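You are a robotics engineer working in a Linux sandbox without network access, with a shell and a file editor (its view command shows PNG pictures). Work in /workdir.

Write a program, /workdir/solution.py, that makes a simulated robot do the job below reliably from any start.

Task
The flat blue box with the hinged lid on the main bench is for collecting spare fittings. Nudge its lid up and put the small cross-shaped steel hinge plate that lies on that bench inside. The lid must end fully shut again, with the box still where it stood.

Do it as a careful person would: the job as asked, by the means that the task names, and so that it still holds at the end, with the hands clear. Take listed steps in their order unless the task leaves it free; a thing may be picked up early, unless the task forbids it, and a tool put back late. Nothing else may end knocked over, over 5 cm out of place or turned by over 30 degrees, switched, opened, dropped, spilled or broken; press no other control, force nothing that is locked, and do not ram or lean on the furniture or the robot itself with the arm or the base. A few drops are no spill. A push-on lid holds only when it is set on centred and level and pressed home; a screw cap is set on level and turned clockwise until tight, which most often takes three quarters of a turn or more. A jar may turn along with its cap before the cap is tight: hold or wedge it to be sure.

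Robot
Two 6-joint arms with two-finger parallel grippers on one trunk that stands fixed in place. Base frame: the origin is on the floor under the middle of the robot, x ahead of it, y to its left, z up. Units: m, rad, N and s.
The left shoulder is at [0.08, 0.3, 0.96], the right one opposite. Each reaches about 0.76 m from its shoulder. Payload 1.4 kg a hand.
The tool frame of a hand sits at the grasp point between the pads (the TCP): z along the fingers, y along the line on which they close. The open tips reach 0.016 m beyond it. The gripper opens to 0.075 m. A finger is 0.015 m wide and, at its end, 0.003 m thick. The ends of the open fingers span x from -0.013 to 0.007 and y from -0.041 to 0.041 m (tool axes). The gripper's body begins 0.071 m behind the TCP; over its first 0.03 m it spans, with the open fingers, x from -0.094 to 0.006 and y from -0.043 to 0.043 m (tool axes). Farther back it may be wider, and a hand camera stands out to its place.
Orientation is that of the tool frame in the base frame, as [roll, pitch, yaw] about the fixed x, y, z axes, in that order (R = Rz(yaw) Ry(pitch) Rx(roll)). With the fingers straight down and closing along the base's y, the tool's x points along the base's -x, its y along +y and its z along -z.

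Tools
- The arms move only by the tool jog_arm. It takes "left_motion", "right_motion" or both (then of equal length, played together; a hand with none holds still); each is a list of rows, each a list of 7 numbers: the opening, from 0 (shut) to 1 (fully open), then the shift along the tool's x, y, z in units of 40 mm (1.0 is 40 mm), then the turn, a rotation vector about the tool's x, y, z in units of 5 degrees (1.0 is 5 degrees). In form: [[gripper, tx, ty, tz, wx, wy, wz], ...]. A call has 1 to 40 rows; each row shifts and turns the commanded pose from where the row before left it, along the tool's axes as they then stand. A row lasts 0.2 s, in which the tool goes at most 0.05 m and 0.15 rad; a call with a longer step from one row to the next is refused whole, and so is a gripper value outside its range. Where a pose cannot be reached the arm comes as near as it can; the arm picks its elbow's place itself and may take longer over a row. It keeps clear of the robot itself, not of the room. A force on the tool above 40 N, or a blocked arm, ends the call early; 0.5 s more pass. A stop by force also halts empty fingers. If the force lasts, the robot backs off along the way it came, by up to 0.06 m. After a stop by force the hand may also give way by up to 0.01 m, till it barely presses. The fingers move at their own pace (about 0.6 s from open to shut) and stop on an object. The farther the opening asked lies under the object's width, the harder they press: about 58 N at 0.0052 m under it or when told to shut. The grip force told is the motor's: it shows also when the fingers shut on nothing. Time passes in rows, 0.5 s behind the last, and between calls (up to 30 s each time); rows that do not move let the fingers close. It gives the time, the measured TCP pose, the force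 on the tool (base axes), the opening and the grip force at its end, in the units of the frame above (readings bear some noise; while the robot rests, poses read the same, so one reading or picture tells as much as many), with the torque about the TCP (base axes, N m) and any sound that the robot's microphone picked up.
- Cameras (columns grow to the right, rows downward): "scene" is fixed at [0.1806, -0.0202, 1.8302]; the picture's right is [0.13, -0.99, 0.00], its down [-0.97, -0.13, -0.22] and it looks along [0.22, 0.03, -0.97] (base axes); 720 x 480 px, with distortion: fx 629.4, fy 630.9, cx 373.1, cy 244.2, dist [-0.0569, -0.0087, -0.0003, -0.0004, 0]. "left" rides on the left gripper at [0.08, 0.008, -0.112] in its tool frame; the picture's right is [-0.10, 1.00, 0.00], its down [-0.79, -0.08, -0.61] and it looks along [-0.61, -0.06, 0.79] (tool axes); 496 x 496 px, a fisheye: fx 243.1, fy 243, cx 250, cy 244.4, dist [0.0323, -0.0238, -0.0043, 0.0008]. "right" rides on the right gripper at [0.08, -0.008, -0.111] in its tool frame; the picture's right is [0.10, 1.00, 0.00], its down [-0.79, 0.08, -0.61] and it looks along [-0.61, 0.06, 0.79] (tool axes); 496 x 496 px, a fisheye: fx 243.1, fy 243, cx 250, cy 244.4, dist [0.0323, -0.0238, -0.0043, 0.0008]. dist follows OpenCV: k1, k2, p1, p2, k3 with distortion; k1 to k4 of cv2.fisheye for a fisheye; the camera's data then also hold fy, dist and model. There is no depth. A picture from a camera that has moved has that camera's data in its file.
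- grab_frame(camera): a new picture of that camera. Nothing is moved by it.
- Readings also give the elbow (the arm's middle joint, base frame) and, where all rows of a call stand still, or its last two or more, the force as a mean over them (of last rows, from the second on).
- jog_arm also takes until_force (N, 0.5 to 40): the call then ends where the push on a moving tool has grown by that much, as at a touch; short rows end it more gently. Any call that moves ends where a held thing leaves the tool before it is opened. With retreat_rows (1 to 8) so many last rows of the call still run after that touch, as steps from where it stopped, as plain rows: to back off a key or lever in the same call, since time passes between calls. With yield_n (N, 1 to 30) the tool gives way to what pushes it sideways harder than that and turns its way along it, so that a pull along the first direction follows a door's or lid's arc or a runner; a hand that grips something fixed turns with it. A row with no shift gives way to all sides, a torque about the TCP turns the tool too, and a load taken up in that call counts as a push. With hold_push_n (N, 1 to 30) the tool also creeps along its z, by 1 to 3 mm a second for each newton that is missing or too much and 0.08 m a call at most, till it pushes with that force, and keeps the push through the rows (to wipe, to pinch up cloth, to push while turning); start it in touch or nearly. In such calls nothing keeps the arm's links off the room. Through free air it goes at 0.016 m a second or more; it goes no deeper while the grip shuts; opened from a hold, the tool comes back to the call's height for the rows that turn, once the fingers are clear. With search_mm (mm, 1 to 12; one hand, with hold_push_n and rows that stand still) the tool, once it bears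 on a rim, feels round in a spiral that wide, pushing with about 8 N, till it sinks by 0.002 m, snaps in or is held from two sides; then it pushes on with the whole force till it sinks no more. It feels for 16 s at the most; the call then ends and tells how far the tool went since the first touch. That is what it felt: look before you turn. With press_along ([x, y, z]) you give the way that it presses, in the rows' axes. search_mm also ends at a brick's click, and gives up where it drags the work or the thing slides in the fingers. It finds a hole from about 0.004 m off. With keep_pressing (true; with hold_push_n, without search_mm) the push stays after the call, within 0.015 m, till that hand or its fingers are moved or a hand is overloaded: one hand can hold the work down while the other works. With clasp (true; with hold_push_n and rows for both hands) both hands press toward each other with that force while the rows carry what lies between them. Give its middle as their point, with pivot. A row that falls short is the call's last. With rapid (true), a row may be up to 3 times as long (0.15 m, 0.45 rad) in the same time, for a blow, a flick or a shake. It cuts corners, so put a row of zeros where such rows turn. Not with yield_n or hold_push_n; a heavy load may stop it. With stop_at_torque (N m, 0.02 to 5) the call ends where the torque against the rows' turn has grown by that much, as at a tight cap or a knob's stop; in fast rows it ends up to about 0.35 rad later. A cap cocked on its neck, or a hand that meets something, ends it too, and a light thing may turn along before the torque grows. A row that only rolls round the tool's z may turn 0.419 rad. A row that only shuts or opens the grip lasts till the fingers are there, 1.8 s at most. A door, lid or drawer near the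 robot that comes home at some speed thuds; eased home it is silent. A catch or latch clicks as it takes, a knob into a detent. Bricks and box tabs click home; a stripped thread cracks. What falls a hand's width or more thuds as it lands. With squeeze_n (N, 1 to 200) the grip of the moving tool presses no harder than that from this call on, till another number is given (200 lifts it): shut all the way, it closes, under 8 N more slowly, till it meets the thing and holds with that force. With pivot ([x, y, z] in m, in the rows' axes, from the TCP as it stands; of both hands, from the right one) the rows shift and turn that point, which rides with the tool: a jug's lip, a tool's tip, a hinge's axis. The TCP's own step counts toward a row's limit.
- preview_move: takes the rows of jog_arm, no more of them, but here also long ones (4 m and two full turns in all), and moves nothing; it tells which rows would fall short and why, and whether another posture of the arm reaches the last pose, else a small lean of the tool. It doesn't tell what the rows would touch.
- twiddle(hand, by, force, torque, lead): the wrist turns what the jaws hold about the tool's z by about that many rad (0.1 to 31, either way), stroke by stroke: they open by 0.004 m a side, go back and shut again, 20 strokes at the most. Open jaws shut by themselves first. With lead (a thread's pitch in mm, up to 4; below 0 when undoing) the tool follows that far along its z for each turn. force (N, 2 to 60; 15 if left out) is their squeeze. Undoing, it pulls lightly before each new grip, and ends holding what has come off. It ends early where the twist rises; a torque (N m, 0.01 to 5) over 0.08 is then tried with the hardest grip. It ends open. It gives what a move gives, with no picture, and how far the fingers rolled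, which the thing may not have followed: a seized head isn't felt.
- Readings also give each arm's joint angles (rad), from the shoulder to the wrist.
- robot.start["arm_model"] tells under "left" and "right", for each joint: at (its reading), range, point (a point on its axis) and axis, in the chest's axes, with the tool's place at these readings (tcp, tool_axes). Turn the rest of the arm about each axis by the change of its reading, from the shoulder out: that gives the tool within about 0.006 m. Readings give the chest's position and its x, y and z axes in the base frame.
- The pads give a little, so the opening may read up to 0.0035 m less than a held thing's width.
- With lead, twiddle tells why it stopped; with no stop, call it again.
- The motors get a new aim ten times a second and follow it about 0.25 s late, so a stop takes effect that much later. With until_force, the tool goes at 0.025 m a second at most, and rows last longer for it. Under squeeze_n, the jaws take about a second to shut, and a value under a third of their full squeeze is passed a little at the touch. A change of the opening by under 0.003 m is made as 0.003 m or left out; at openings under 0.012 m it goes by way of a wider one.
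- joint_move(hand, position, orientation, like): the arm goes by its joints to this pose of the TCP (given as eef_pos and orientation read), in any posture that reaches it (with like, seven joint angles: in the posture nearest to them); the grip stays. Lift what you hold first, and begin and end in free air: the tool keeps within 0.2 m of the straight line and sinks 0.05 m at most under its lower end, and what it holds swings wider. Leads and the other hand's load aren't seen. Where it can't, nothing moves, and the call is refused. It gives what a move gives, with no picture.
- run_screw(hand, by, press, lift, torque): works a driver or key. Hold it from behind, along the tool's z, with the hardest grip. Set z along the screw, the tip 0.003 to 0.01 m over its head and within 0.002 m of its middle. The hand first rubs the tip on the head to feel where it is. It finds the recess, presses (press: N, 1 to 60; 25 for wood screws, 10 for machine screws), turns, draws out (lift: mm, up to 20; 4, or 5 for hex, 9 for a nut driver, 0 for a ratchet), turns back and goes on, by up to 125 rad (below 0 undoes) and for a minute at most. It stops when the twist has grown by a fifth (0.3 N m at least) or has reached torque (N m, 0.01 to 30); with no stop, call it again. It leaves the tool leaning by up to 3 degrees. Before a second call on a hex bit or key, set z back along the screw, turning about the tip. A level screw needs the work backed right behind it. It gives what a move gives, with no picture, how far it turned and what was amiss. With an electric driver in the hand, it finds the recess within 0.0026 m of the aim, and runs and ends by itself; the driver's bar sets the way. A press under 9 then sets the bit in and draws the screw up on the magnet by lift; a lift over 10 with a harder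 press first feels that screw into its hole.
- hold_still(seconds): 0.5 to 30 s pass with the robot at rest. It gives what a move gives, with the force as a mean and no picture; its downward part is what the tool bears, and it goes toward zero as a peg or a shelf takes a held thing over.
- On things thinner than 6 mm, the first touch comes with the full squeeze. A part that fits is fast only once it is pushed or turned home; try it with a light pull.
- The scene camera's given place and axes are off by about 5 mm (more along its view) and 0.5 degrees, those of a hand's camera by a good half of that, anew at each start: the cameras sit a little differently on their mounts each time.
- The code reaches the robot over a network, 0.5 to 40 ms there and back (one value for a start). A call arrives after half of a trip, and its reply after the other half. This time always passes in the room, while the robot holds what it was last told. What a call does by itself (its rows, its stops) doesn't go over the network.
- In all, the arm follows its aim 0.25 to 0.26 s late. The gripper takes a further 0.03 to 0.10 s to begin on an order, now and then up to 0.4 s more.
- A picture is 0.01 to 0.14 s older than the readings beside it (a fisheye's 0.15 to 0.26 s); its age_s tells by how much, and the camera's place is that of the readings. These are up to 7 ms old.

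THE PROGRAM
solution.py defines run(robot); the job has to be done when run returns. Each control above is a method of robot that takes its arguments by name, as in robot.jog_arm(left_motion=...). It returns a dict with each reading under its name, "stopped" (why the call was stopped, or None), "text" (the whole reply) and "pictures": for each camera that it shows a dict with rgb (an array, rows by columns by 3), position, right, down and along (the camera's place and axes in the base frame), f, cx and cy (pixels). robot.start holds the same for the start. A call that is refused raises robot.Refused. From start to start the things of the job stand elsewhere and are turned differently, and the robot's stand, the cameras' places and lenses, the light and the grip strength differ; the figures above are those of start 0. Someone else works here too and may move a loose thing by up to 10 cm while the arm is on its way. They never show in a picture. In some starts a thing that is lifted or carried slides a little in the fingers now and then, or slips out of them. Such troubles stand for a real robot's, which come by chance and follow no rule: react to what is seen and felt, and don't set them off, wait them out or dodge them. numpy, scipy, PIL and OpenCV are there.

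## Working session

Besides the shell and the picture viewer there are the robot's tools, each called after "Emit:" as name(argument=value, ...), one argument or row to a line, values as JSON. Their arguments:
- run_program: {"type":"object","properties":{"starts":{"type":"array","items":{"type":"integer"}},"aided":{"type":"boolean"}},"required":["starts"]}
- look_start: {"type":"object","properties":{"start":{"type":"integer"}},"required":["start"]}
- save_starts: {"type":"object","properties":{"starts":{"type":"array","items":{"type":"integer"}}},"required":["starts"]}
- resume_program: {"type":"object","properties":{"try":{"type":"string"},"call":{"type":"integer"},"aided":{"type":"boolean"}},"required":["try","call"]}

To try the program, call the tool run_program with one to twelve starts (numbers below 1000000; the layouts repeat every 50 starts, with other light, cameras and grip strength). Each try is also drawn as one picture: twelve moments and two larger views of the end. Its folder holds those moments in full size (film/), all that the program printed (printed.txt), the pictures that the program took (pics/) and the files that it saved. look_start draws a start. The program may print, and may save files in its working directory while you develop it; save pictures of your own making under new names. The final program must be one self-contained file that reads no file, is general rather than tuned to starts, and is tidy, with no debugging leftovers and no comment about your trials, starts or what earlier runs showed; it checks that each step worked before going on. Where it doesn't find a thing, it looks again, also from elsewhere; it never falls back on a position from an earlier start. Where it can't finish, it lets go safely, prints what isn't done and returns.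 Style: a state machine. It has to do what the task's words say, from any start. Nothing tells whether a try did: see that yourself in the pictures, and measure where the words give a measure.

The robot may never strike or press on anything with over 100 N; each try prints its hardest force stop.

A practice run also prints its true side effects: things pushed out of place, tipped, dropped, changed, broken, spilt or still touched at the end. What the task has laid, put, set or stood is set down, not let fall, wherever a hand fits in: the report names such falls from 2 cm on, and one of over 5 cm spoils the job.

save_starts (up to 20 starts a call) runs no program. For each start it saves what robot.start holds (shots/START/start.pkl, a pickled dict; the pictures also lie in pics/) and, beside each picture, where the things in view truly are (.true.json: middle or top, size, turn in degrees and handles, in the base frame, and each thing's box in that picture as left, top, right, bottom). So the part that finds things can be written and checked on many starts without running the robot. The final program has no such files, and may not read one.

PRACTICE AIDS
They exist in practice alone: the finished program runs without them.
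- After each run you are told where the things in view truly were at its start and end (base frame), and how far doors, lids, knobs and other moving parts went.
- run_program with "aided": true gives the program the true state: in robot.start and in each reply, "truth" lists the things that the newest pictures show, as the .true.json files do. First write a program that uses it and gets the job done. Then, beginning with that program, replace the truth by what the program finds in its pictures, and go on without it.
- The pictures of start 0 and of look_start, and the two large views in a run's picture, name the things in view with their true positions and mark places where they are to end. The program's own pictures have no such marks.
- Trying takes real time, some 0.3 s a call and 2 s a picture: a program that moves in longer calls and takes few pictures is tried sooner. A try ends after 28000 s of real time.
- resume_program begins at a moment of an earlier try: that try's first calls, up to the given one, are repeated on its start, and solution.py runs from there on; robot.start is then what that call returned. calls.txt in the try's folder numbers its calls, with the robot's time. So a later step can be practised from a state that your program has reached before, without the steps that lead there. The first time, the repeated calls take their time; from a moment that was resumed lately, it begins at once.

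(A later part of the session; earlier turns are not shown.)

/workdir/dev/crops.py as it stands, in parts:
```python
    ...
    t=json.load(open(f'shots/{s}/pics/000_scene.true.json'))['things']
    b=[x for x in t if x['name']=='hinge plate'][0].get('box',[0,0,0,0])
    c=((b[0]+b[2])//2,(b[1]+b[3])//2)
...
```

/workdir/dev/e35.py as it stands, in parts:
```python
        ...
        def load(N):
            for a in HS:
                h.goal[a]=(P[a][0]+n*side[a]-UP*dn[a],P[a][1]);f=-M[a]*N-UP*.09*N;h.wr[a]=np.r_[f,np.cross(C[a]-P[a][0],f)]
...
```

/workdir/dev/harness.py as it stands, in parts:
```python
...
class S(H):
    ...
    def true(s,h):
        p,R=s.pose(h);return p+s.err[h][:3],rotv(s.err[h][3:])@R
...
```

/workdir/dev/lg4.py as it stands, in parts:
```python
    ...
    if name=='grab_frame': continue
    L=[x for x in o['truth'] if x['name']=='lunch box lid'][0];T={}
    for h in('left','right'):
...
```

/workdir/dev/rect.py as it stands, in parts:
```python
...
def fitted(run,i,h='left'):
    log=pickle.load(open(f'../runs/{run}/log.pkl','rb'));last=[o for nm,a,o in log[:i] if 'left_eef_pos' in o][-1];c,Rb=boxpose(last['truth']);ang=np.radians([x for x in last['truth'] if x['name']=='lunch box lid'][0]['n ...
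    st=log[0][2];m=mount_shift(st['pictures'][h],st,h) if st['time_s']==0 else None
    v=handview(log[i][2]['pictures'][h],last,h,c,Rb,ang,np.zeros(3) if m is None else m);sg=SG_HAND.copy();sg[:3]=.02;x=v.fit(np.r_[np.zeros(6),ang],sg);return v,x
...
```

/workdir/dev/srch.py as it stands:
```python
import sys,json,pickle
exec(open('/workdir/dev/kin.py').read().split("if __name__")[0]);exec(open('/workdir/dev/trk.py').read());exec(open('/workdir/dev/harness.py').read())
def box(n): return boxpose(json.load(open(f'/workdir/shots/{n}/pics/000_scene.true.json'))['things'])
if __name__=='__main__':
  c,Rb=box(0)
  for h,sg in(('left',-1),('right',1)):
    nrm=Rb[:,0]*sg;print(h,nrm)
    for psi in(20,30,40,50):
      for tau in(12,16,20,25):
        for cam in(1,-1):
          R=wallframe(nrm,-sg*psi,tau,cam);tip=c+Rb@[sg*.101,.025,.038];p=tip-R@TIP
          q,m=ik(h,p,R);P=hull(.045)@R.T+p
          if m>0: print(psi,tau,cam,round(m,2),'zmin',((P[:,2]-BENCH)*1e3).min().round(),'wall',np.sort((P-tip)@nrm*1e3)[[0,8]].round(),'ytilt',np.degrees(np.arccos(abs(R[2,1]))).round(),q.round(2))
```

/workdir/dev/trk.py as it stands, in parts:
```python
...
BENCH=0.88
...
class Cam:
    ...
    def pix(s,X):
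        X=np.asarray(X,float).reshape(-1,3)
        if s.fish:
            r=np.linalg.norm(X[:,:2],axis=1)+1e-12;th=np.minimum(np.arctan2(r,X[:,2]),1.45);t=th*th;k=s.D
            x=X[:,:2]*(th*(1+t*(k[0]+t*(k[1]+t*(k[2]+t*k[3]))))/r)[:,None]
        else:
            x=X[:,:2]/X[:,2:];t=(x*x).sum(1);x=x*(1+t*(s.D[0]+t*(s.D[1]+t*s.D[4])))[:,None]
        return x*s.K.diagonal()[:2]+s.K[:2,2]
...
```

```bash
cd /workdir/dev; cat > v1.py <<'E'
from srch import *
def topview(cam,z=BENCH,st=.002,X=(.2,.9),Y=(-.5,.6)):
    gx,gy=np.meshgrid(np.arange(X[1],X[0],-st),np.arange(Y[1],Y[0],-st),indexing='ij')
    P=cam.pix((np.c_[gx.ravel(),gy.ravel(),np.full(gx.size,z)]-cam.p)@cam.R).reshape(*gx.shape,2).astype(np.float32)
    return cv2.remap(cam.rgb,P[...,0],P[...,1],cv2.INTER_LINEAR)
if __name__=='__main__':
    out=[]
    for s in range(50):
        T=json.load(open(f'../shots/{s}/pics/000_scene.true.json'))['things'];g=lambda n:next((np.array(x['centre'][:2]) for x in T if x['name']==n and 'centre' in x),None)
        ref=g('filled trim board');ref=ref-[.33,-.35] if ref is not None else (g('dark pine sample')-[.205,.64] if g('dark pine sample') is not None else None)
        print(s,ref,None if ref is None else (g('lunch box')-ref,g('hinge plate')-ref,None if g('round knob') is None else g('round knob')-ref))
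    for s in(0,1,2,3,4,5,9,14,23,27,30,34):
        d=pickle.load(open(f'../shots/{s}/start.pkl','rb'));im=topview(Cam(d['pictures']['scene']),st=.0022)[...,::-1].copy();cv2.putText(im,str(s),(5,20),0,.7,(0,0,255),2);out.append(im)
    cv2.imwrite('m0.png',np.vstack([np.hstack(out[i:i+3]) for i in range(0,12,3)]))
E
python v1.py | sed 's/array//g' | awk '{printf "%s; ", $0} NR%2==0{print ""}' | sed 's/  */ /g'
```

```text
0 [ 0.42 -0.1 ] (([ 0.071, -0.046]), ([-0.001, 0.168]), ([ 0.165, -0.308])); 1 [ 0.47 -0.1 ] (([ 0.066, -0.048]), ([0.008, 0.29 ]), None); 
2 [ 0.42 -0.1 ] (([0.163, 0.04 ]), ([0.211, 0.197]), ([ 0.165, -0.2 ])); 3 [ 0.42 -0.05] (([0.115, 0.024]), ([0.225, 0.232]), ([ 0.196, -0.35 ])); 
4 [ 0.37 -0.05] (([ 0.083, -0.003]), ([0.062, 0.224]), ([ 0.165, -0.195])); 5 [0.42 0. ] (([ 0.064, -0.058]), ([0.134, 0.226]), ([ 0.165, -0.271])); 
6 [0.37 0. ] (([ 0.096, -0.038]), ([0.164, 0.243]), ([ 0.165, -0.27 ])); 7 [ 0.47 -0.05] (([ 0.065, -0.025]), ([0.127, 0.355]), ([ 0.165, -0.195])); 
8 [ 0.42 -0.1 ] (([0.107, 0.045]), ([0.02 , 0.219]), ([ 0.165, -0.267])); 9 [ 0.47 -0.05] (([0.14 , 0.018]), ([0.124, 0.21 ]), ([ 0.165, -0.21 ])); 
10 [ 0.42 -0.1 ] (([0.146, 0.013]), ([0.167, 0.349]), ([ 0.165, -0.291])); 11 [0.37 0. ] (([ 0.156, -0.052]), ([0.102, 0.109]), ([ 0.222, -0.35 ])); 
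12 [ 0.37 -0.1 ] (([ 0.073, -0.152]), ([0.054, 0.238]), ([ 0.165, -0.39 ])); 13 [ 0.42 -0.1 ] (([ 0.047, -0.035]), ([0.084, 0.17 ]), ([ 0.165, -0.414])); 
14 [0.42 0. ] (([ 0.198, -0.047]), ([0.023, 0.096]), ([ 0.165, -0.437])); 15 [ 0.42 -0.1 ] (([ 0.103, -0.135]), ([0.171, 0.093]), ([ 0.111, -0.35 ])); 
16 [ 0.47 -0.05] (([ 0.089, -0.002]), ([0.015, 0.256]), ([ 0.165, -0.278])); 17 [0.42 0. ] (([ 0.113, -0.053]), ([0.242, 0.085]), ([ 0.165, -0.425])); 
18 [ 0.42 -0.05] (([ 0.07 , -0.033]), ([0.148, 0.182]), ([ 0.165, -0.294])); 19 [0.42 0. ] (([ 0.065, -0.156]), ([0.086, 0.206]), ([ 0.214, -0.35 ])); 
20 [ 0.37 -0.1 ] (([0.063, 0.022]), ([0.092, 0.493]), ([ 0.165, -0.152])); 21 [ 0.37 -0.05] (([0.148, 0.057]), ([0.137, 0.17 ]), None); 
22 [0.47 0. ] (([ 0.066, -0.06 ]), ([0.128, 0.165]), ([ 0.165, -0.258])); 23 [0.37 0. ] (([ 0.023, -0.054]), ([0.228, 0.279]), ([ 0.165, -0.173])); 
24 [ 0.42 -0.05] (([ 0.025, -0.075]), ([0.046, 0.342]), ([ 0.165, -0.236])); 25 [ 0.37 -0.05] (([ 0.155, -0.088]), ([0.132, 0.106]), None); 
26 [0.47 0. ] (([ 0.154, -0.073]), ([0.034, 0.151]), ([ 0.205, -0.35 ])); 27 [0.42 0. ] (([0.078, 0.038]), ([0.213, 0.252]), ([ 0.165, -0.193])); 
28 [ 0.37 -0.05] (([ 0.066, -0.113]), ([0.162, 0.076]), ([ 0.165, -0.441])); 29 [ 0.42 -0.05] (([ 0.081, -0.102]), ([0.071, 0.258]), ([ 0.165, -0.265])); 
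30 [ 0.47 -0.1 ] (([ 0.057, -0.162]), ([0.167, 0.111]), ([ 0.165, -0.385])); 31 [ 0.37 -0.05] (([ 0.156, -0.033]), ([0.077, 0.12 ]), None); 
32 [ 0.37 -0.05] (([0.16 , 0.082]), ([0.066, 0.32 ]), ([ 0.165, -0.305])); 33 [ 0.47 -0.05] (([0.168, 0.049]), ([0.131, 0.444]), ([ 0.165, -0.162])); 
34 [0.47 0. ] (([0.179, 0.06 ]), ([0.042, 0.073]), ([ 0.165, -0.42 ])); 35 [ 0.47 -0.1 ] (([0.092, 0.079]), ([0.097, 0.291]), ([ 0.165, -0.295])); 
36 [0.42 0. ] (([ 0.068, -0.094]), ([0.01 , 0.224]), ([ 0.109, -0.35 ])); 37 [ 0.42 -0.05] (([ 0.153, -0.04 ]), ([0.114, 0.157]), ([ 0.165, -0.419])); 
38 [0.37 0. ] (([0.109, 0.034]), ([0.135, 0.274]), ([ 0.165, -0.238])); 39 [ 0.47 -0.1 ] (([ 0.104, -0.038]), ([0.081, 0.377]), ([ 0.165, -0.225])); 
40 [ 0.37 -0.05] (([0.12 , 0.058]), ([0.167, 0.243]), ([ 0.165, -0.159])); 41 [ 0.42 -0.05] (([ 0.095, -0.05 ]), ([0.1 , 0.182]), ([ 0.066, -0.35 ])); 
42 [ 0.42 -0.1 ] (([ 0.072, -0.036]), ([0.086, 0.238]), ([ 0.165, -0.192])); 43 [ 0.37 -0.05] (([ 0.123, -0.147]), ([0.096, 0.228]), ([ 0.047, -0.35 ])); 
44 [0.42 0. ] (([0.113, 0.009]), ([0.207, 0.294]), ([ 0.165, -0.269])); 45 [ 0.37 -0.1 ] (([ 0.138, -0.107]), ([0.104, 0.02 ]), ([ 0.083, -0.35 ])); 
46 [ 0.42 -0.05] (([0.06 , 0.003]), ([0.016, 0.214]), ([ 0.165, -0.174])); 47 [ 0.37 -0.1 ] (([0.155, 0.094]), ([0.167, 0.266]), ([ 0.165, -0.296])); 
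48 [ 0.42 -0.1 ] (([ 0.045, -0.01 ]), ([0.125, 0.122]), ([ 0.165, -0.275])); 49 [ 0.42 -0.1 ] (([ 0.16 , -0.049]), ([0.061, 0.131]), ([ 0.073, -0.35 ])); 
```

View /workdir/dev/m0.png

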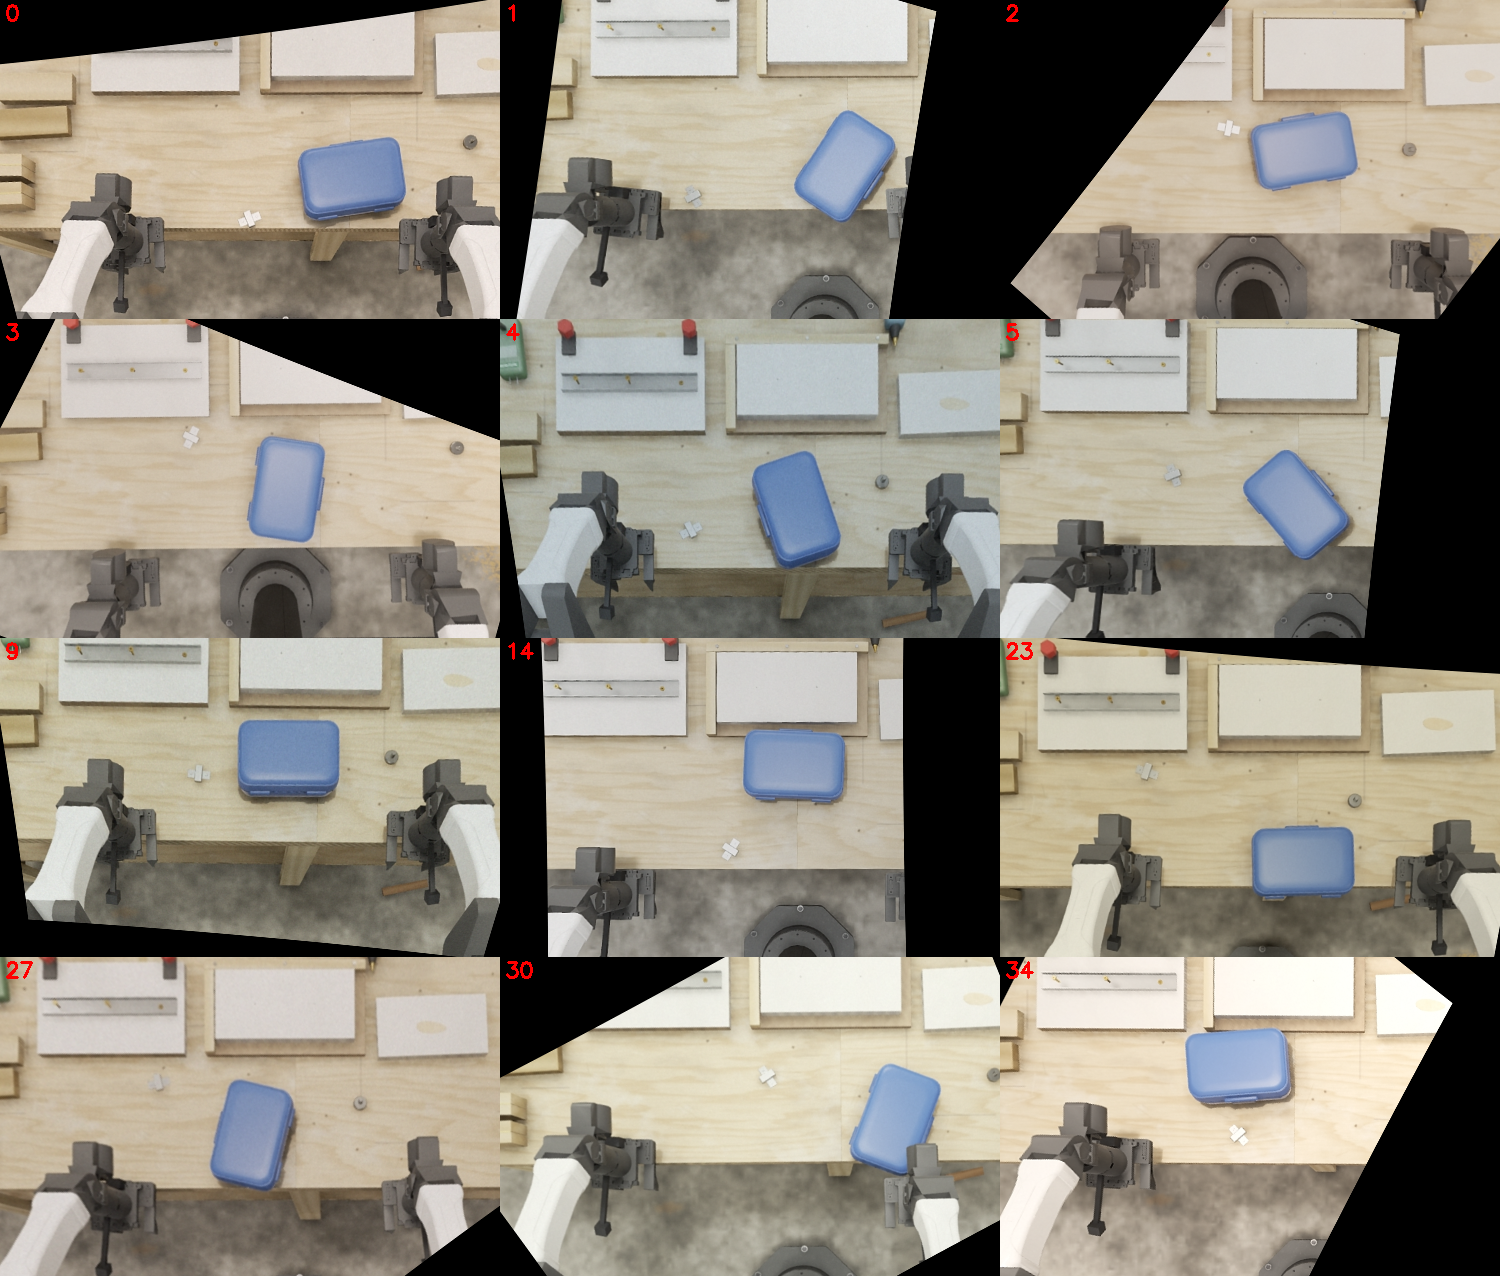

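```bash
cd /workdir; ls; ls dev; wc -l dev/kin.py dev/trk.py dev/harness.py dev/e35.py dev/dry.py dev/mk.sh; cat dev/mk.sh; cat dev/kin.py
```

```text
dev
pics
runs
shots
solution.py
start0
an.py
blk.py
c.png
c1.py
c2.py
cmdat.py
crops.py
dry.py
e1.py
e10.py
e11.py
e12.py
e13.py
e14.py
e15.py
e16.py
e17.py
e18.py
e19.py
e2.py
e20.py
e21.py
e22.py
e23.py
e24.py
e25.py
e26.py
e27.py
e28.py
e29.py
e3.py
e30.py
e31.py
e32.py
e33.py
e34.py
e35.py
e4.py
e5.py
e6.py
e7.py
e8.py
e9.py
fr.py
g1.py
g2.py
g3.py
g4.py
g5.py
g6.py
g7.py
g8.py
g9.py
grip.py
harness.py
kin.py
kin0.py
lg.py
lg2.py
lg3.py
lg4.py
m0.png
m1.png
m2.png
m3.png
m4.png
mk.sh
mont.py
p.png
rect.py
shape.py
shape2.py
srch.py
stat1.py
stiff.py
stiff2.py
summary.py
t1.py
t2.py
tips.py
trk.py
v1.py
vis0.py
   35 dev/kin.py
  170 dev/trk.py
  175 dev/harness.py
   42 dev/e35.py
   30 dev/dry.py
    2 dev/mk.sh
  454 total
#!/bin/bash
cd /workdir; (sed '/^if __name__/,$d' dev/kin.py; cat dev/trk.py dev/harness.py dev/$1) > solution.py
import numpy as np
from scipy.spatial.transform import Rotation as Rot
def rx(a): c,s=np.cos(a),np.sin(a); return np.array([[1,0,0],[0,c,-s],[0,s,c]])
def ry(a): c,s=np.cos(a),np.sin(a); return np.array([[c,0,s],[0,1,0],[-s,0,c]])
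def rz(a): c,s=np.cos(a),np.sin(a); return np.array([[c,-s,0],[s,c,0],[0,0,1]])
R0=np.diag([-1.,1,-1])
LO=np.array([-2.583,-1.536,0.035,-1.536,0.035,-2.059]);HI=np.array([3.019,2.059,3.054,1.536,3.107,2.059])
L1=0.264;L2=np.hypot(.245,.06);A2=np.arctan2(.06,.245);L3=0.074;WT=np.array([0.044,0,0.1663])
def wrap(a): return (a+np.pi)%(2*np.pi)-np.pi
def fk(hand,q):
    s=1 if hand=='right' else -1
    b=np.array([0.06,-0.3*s,0.96]);Z=rz(s*q[0])
    sh=b+Z@[0.02,0,0];el=sh+Z@ry(q[1])@[0,0,L1]
    j5=el+Z@ry(q[1]+q[2]-np.pi/2)@[.245,0,.06]
    P=Z@ry(q[1]+q[2]+q[3]-np.pi);w=j5+P@[0,0,-L3]
    R=P@rx(-s*(q[4]-np.pi/2))@rz(-s*q[5])@R0
    return w+R@WT,R,(sh,el,j5,w)
def ik(hand,p,R):
    s=1 if hand=='right' else -1
    w=p-R@WT-np.array([0.06,-0.3*s,0.96]);yaw=np.arctan2(w[1],w[0])
    M=rz(-yaw)@R@R0
    a6=np.arcsin(np.clip(-M[1,2],-1,1));ph=np.arctan2(M[0,2],M[2,2]);a7=np.arctan2(M[1,0],M[1,1])
    r=np.hypot(w[0],w[1])-0.02+L3*np.sin(ph);h=w[2]+L3*np.cos(ph)
    D=np.hypot(r,h);c=(D*D-L1*L1-L2*L2)/(2*L1*L2)
    if abs(c)>1: return None,-(D-L1-L2)*5
    e=np.arccos(c);q2=np.arctan2(r,h)-np.arctan2(L2*np.sin(e),L1+L2*c);q4=e+A2
    q=np.array([s*yaw,q2,q4,wrap(ph+np.pi-q2-q4),np.pi/2-s*a6,-s*a7])
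    return q,min((q-LO).min(),(HI-q).min(),e)
if __name__=='__main__':
    import pickle
    d=pickle.load(open('shots/1/start.pkl','rb'))
    for h in('left','right'):
        q=np.delete(d[h+'_joint angles'],2);p,R,_=fk(h,q)
        print(p,d[h+'_eef_pos'],Rot.from_matrix(R).as_euler('xyz'),d[h+'_orientation'],ik(h,p,R),q)
        q=np.array([.3,.5,1.7,.4,1.1,-.8]);p,R,_=fk(h,q);print(ik(h,p,R))
```

```bash
cd /workdir; cat dev/trk.py
```

```text
import numpy as np,cv2
from scipy.spatial.transform import Rotation as Rot
from scipy.ndimage import map_coordinates,gaussian_filter1d
BENCH=0.88
def unit(v): v=np.asarray(v,float);return v/(np.linalg.norm(v,axis=-1,keepdims=True)+1e-12)
def rotv(v): return Rot.from_rotvec(v).as_matrix()
class Cam:
    def __init__(s,pic):
        s.rgb=pic['rgb'];s.p=np.array(pic['position'],float)
        U,_,V=np.linalg.svd(np.c_[pic['right'],pic['down'],pic['along']]);s.R=U@V
        s.K=np.array([[pic['f'],0,pic['cx']],[0,pic.get('fy',pic['f']),pic['cy']],[0,0,1.]]);s.D=np.array(pic['dist'],float);s.fish=pic['model']=='fisheye';s.f=pic['f']
    def rays(s,uv):
        uv=np.asarray(uv,float).reshape(-1,2)
        if s.fish:
            x=(uv-s.K[:2,2])/s.K.diagonal()[:2];rd=np.linalg.norm(x,axis=1)+1e-12;th=rd.copy();k=s.D
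            for _ in range(12):
                t=th*th;th=rd/(1+t*(k[0]+t*(k[1]+t*(k[2]+t*k[3]))))
            return np.c_[x*(np.sin(th)/rd)[:,None],np.cos(th)]
        x=cv2.undistortPoints(uv[:,None],s.K,s.D)[:,0];return unit(np.c_[x,np.ones(len(x))])
    def pix(s,X):
        X=np.asarray(X,float).reshape(-1,3)
        if s.fish:
            r=np.linalg.norm(X[:,:2],axis=1)+1e-12;th=np.minimum(np.arctan2(r,X[:,2]),1.45);t=th*th;k=s.D
            x=X[:,:2]*(th*(1+t*(k[0]+t*(k[1]+t*(k[2]+t*k[3]))))/r)[:,None]
        else:
            x=X[:,:2]/X[:,2:];t=(x*x).sum(1);x=x*(1+t*(s.D[0]+t*(s.D[1]+t*s.D[4])))[:,None]
        return x*s.K.diagonal()[:2]+s.K[:2,2]
def sample(img,P): return map_coordinates(img,[P[...,1],P[...,0]],order=1,mode='nearest')
def rim(X):
    m=unit(X.mean(0));a=unit(np.cross(m,[.3,.9,.1]));b=np.cross(m,a)
    g=np.c_[X@a,X@b]/np.maximum(X@m,1e-3)[:,None]
    return X[cv2.convexHull((g*1000).astype(np.float32),returnPoints=False)[:,0]],m
def cone(X,rays):
    V,m=rim(X);N=unit(np.cross(V,np.roll(V,-1,0)));N*=-np.sign(N@m)[:,None]
    return (rays@N.T).max(1)
def rimpix(cam,X):
    V,_=rim(X);return cam.pix(np.linspace(V,np.roll(V,-1,0),6,endpoint=False,axis=1))
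def corners(*spans): return np.array(np.meshgrid(*spans)).reshape(3,-1).T
def gripper_solids(width):
    h=width/2;out=[corners([-.094,.006],[-.043,.043],[-.085,-.064]),corners([-.075,-.014],[-.03,.03],[-.2,-.085])]
    for s in(1,-1):
        out.append(np.vstack([corners([-.008,.006],[s*h,s*(h+.003)],[.016]),corners([-.065,.006],[s*h,s*(h+.024)],[-.045,-.066])]))
    return out
def gripper_mask(cam,Rm,pm,width):
    m=np.zeros(cam.rgb.shape[:2],np.uint8)
    for S in gripper_solids(width): cv2.fillPoly(m,[rimpix(cam,(S-pm)@Rm).round().astype(np.int32)],1)
    return cv2.dilate(m,cv2.getStructuringElement(cv2.MORPH_ELLIPSE,(13,13)))
def blueness(rgb):
    f=cv2.GaussianBlur(rgb.astype(np.float32),(0,0),0.8)
    return np.log((f[...,2]+6)/(f[...,0]+6))
def outline(cam,near,hidden):
    f=cam.rgb.astype(np.float32);c=blueness(cam.rgb);lum=f.mean(2);lit=lum>22
    inside=c[lit&(near>0)&(hidden==0)]
    if len(inside)<200: return np.zeros((0,2)),np.zeros_like(near)
    top=np.percentile(inside,85);rest=c[(lum>60)&(near==0)&(c<top-.15)];neutral=np.percentile(rest,90)
    own=np.median(inside[inside>neutral+.1]) if (inside>neutral+.1).sum()>100 else neutral+.3
    level=max(neutral+.4*(own-neutral),own-.35)
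    weak=cv2.morphologyEx(((c>level)&lit).astype(np.uint8),cv2.MORPH_OPEN,np.ones((3,3)))
    n,lab,st,_=cv2.connectedComponentsWithStats(weak)
    votes=np.bincount(lab[(c>own-.05)&(near>0)],minlength=n);votes[0]=0
    d=cv2.GaussianBlur(f[...,2]-f[...,0],(0,0),0.6);out=[np.zeros((0,2))];blue=np.zeros_like(weak)
    for i in np.nonzero(votes>max(60,.04*votes.max()))[0]:
        blue|=(lab==i)
        ct=max(cv2.findContours((lab==i).astype(np.uint8),cv2.RETR_EXTERNAL,cv2.CHAIN_APPROX_NONE)[0],key=len)[:,0].astype(float)
        sm=gaussian_filter1d(ct,2.5,axis=0,mode='wrap');tg=unit(np.roll(sm,-1,0)-np.roll(sm,1,0));nr=np.c_[-tg[:,1],tg[:,0]]
        s=np.arange(-4,4.01,.25);P=sm[:,None]+nr[:,None]*s[None,:,None];pr=sample(d,P)
        g=np.clip(pr[:,:-1]-pr[:,1:],0,None)**2;pts=sm+nr*((g*(s[:-1]+.125)).sum(1)/(g.sum(1)+1e-9))[:,None]
        ok=(pr[:,0]-pr[:,-1]>15)&(sample(lum,P[:,-1])>25)&(pts.min(1)>4)&(pts[:,0]<f.shape[1]-5)&(pts[:,1]<f.shape[0]-5)&(sample(hidden,pts)==0)
        if cam.fish: ok&=np.linalg.norm(pts-cam.K[:2,2],axis=1)<250
        out.append(pts[ok])
    return np.vstack(out)[::2],blue
PAR=np.array([0.0237, 0.008, 0.0068, 0.0059, 0.0005, 0.0673, 0.0022, 0.0731, 0.0028, 0.0101, 0.0381, 0.0231, 0.0345, 0.0722, 0.05, 0.039, 0.0785, 0.0028, 0.0431, -0.0004, -0.0005, 0.0006])
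def ring(par,w,d,n=9):
    ph=np.radians(np.linspace(0,90,n));rr=max(par[0]-d*par[11],0.003)
    q=np.c_[.105+par[19]-d-rr+rr*np.cos(ph),.069+par[20]-d-rr+rr*np.sin(ph),np.full(n,w)]
    return np.vstack([q,q[::-1]*[-1,1,1],q*[-1,-1,1],q[::-1]*[1,-1,1]])
def bar(u0,u1,v,w,r):
    t=np.linspace(0,2*np.pi,10,endpoint=False)
    return np.vstack([np.c_[np.full(10,u),v+r*np.cos(t),w+r*np.sin(t)] for u in(u0,u1)])
HINGE=np.array([0,-.071,.044])
class Shape:
    def __init__(s,par):
        s.base=[np.vstack([ring(par,*r) for r in[(0,par[1]),(.003,par[2]),(.008,par[3]),(par[18]-.0005,par[21])]]),bar(par[15],par[16],-.071,.044,par[17]),bar(-par[16],-par[15],-.071,.044,par[17])]
        s.lid=[np.vstack([ring(par,*r) for r in[(par[18]+.0005,par[4]),(par[5],par[6]),(par[7]-.004,par[8]),(par[7]-.0015,par[9]),(par[7],par[10])]]),bar(-par[12],par[12],par[13],par[14],.003)]
        r=ring(par,par[18],0.0005,5);s.seam=np.vstack([np.linspace(a,b,int(np.linalg.norm(a-b)/.008)+1,endpoint=False) for a,b in zip(r,np.roll(r,-1,0))])
        s.tan=unit(np.roll(s.seam,-1,0)-np.roll(s.seam,1,0));s.nrm=np.cross(s.tan,[0,0,1])
        s.free=~((s.seam[:,1]>.06)&(abs(s.seam[:,0])<.04))&~((s.seam[:,1]<-.06)&(abs(abs(s.seam[:,0])-.06)<.025))
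    def parts(s,ang):
        R=rotv([ang,0,0]);return s.base+[(P-HINGE)@R.T+HINGE for P in s.lid]
SHAPE=Shape(PAR)
def jac(f,x,h=1e-4):
    f0=f(x);return f0,np.array([(f(x+h*e)-f0)/h for e in np.eye(len(x))]).T
class View:
    """x = shift (3), turn (3) of the camera about `about`, lid angle"""
    def __init__(s,cam,about,c,Rb,hidden=None,ang=0.):
        s.cam,s.about,s.c,s.Rb=cam,about,c,Rb;s.hidden=np.zeros(cam.rgb.shape[:2],np.uint8) if hidden is None else hidden
        near=np.zeros_like(s.hidden);R,t=s.pose(np.zeros(7))
        for P in SHAPE.parts(ang): cv2.fillPoly(near,[rimpix(cam,P@R.T+t).round().astype(np.int32)],1)
        s.pts,s.blue=outline(cam,cv2.dilate(near,np.ones((21,21))),s.hidden);s.rays=cam.rays(s.pts) if len(s.pts) else np.zeros((0,3))
        s.si=np.zeros(0,int);s.sr=np.zeros((0,3))
    def pose(s,x):
        D=rotv(x[3:6]);Rc=D@s.cam.R;pc=s.about+x[:3]+D@(s.cam.p-s.about)
        return Rc.T@s.Rb,Rc.T@(s.c-pc)
    def res(s,x,sh=None):
        sh=sh or SHAPE;R,t=s.pose(x)
        a=np.min([cone(P@R.T+t,s.rays) for P in sh.parts(x[6])],0)
        b=(unit(np.cross(sh.seam[s.si]@R.T+t,sh.tan[s.si]@R.T))*s.sr).sum(1)
        return np.r_[a,b]*s.cam.f
    def find_seam(s,x,reach):
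        R,t=s.pose(x);X=SHAPE.seam@R.T+t;P=s.cam.pix(X);n=s.cam.pix(X+R[:,2]*.001)-P;px=np.linalg.norm(n,axis=1);n=unit(n)
        tg=np.c_[-n[:,1],n[:,0]];k=np.arange(-reach,reach+.01,.25);lum=s.cam.rgb.astype(np.float32).mean(2)
        tg=unit(s.cam.pix(X+SHAPE.tan@R.T*.001)-P)
        def prof(o): return np.mean([sample(lum,P[:,None]+n[:,None]*(k+o)[None,:,None]+tg[:,None]*q) for q in(-2,-1,0,1,2)],0)
        m=prof(0);v=(np.minimum(prof(-2.5),prof(2.5))-m)/(m+20);j=v.argmax(1);Q=P+n*k[j][:,None]
        ok=SHAPE.free&((unit(-X)*(SHAPE.nrm@R.T)).sum(1)>.3)&(v.max(1)>.08)&(sample(s.hidden,Q)==0)&(sample(s.blue,Q+4*n)>0)&(sample(s.blue,Q-4*n)>0)&(j>0)&(j<len(k)-1)
        s.si=np.nonzero(ok)[0];s.sp=Q[ok];s.sr=s.cam.rays(Q[ok]) if ok.any() else np.zeros((0,3))
    def solve(s,x,x0,sg,scales):
        for sc in scales:
            r,J=jac(s.res,x);w=1/(1+(r/sc)**2)**2/max(sc,1.5)**2
            A=J.T@(w[:,None]*J)+np.diag(1/sg**2);x=x-np.linalg.solve(A,J.T@(w*r)+(x-x0)/sg**2)
        s.cov=np.linalg.inv(A);return x
    def fit(s,x0,sg,seam=True):
        x=s.solve(x0.copy(),x0,sg,[30,20,14,10,7,5,4,3,2.5,2])
        if seam and s.cam.fish:
            s.find_seam(x,6);x=s.solve(x,x0,sg,[4,3,2]);s.find_seam(x,3)
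        x=s.solve(x,x0,sg,[2,1.5,1.5]);r=s.res(x);s.good=np.mean(abs(r)<1.5) if len(r) else 0
        return x
def draw(v,x,Z=2,sh=None):
    im=cv2.resize(v.cam.rgb[...,::-1].copy(),None,fx=Z,fy=Z,interpolation=cv2.INTER_CUBIC);R,t=v.pose(x)
    for P in (sh or SHAPE).parts(x[6]):
        cv2.polylines(im,[((rimpix(v.cam,P@R.T+t)+.5)*Z*16-8).astype(np.int32)],True,(0,0,255),1,cv2.LINE_AA,4)
    for p in v.pts: cv2.circle(im,tuple(((p+.5)*Z).astype(int)),1,(0,255,0),-1)
    if len(v.si):
        for p in v.sp: cv2.circle(im,tuple(((p+.5)*Z).astype(int)),2,(0,255,255),-1)
    cv2.drawContours(im,[c*Z for c in cv2.findContours(v.hidden,cv2.RETR_LIST,cv2.CHAIN_APPROX_NONE)[0]],-1,(255,0,255),1)
    return im
def boxpose(things):
    B=[x for x in things if x['name']=='lunch box' and 'centre' in x][0];L=[x for x in things if x['name']=='lunch box lid'][0]
    ax=np.array(L['axis']);yaw=np.arctan2(ax[1],ax[0]);d=np.array(L['handles'][0])-L['pivot']
    if abs(L['now'])<20: yaw=np.arctan2(d[1],d[0])-np.pi/2
    return np.r_[B['centre'][:2],BENCH],rotv([0,0,yaw])
def handview(pic,r,hand,c,Rb,ang=0.,mount=np.zeros(3)):
    cam=Cam(pic);p=np.array(r[hand+'_eef_pos']);R=Rot.from_euler('xyz',r[hand+'_orientation']).as_matrix()
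    cam.p=cam.p+R@mount
    return View(cam,p,c,Rb,gripper_mask(cam,R.T@cam.R,R.T@(cam.p-p),r[hand+'_gripper_width']),ang)
SG_HAND=np.array([.012]*3+[.07]*3+[1e-4]);SG_SCENE=np.array([.006,.006,.008]+[.01]*3+[1e-4])
TIP_SEEN=np.array([0.0035,0.0015,0.0178])
def find_tip(cam,Rm,pm,width,side):
    X=TIP_SEEN*[1,side,1]+[0,side*width/2,0]
    P=cam.pix((np.array([X,X+[-.001,side*.003,-.012]])-pm)@Rm);a=unit(P[0]-P[1]);b=np.array([-a[1],a[0]])
    i,j=np.meshgrid(np.arange(-26,14,.25),np.arange(-20,20,.25),indexing='ij')
    lum=sample(cv2.GaussianBlur(cam.rgb.astype(np.float32)[...,0],(0,0),.6),P[0]+i[...,None]*a+j[...,None]*b)
    dark=np.percentile(lum[:40,50:110],30);ground=np.percentile(lum[80:],30)
    if ground<1.35*dark+10: return None
    n,lab=cv2.connectedComponents((lum<(dark+ground)/2).astype(np.uint8))
    k=np.bincount(lab[:20,50:110].ravel(),minlength=n+1)[1:].argmax()+1;m=lab==k;wid=m.sum(1)*.25
    rows=np.nonzero(wid>=2.)[0]
    if not len(rows) or rows[-1]>len(wid)-6 or rows[-1]<40: return None
    e=rows[-1]
    if wid[e-16:e].max()>14: return None
    return P[0]+i[e,0]*a+j[e-12:e+1][m[e-12:e+1]].mean()*b
def mount_shift(pic,r,hand,full=False):
    cam=Cam(pic);p=np.array(r[hand+'_eef_pos']);R=Rot.from_euler('xyz',r[hand+'_orientation']).as_matrix();Rm,pm=R.T@cam.R,R.T@(cam.p-p);w=r[hand+'_gripper_width']
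    T=[find_tip(cam,Rm,pm,w,s) for s in(1,-1)]
    if any(t is None for t in T): return None
    X=np.array([TIP_SEEN*[1,s,1]+[0,s*w/2,0] for s in(1,-1)])
    f=lambda d:np.r_[(cam.pix((X-pm-d)@Rm)-T).ravel()/.6,d/.003]
    d=np.zeros(3)
    for _ in range(3): r0,J=jac(f,d);d=d-np.linalg.lstsq(J,r0,rcond=None)[0]
    return (d,f(d)[:4]*.6,T) if full else d
```

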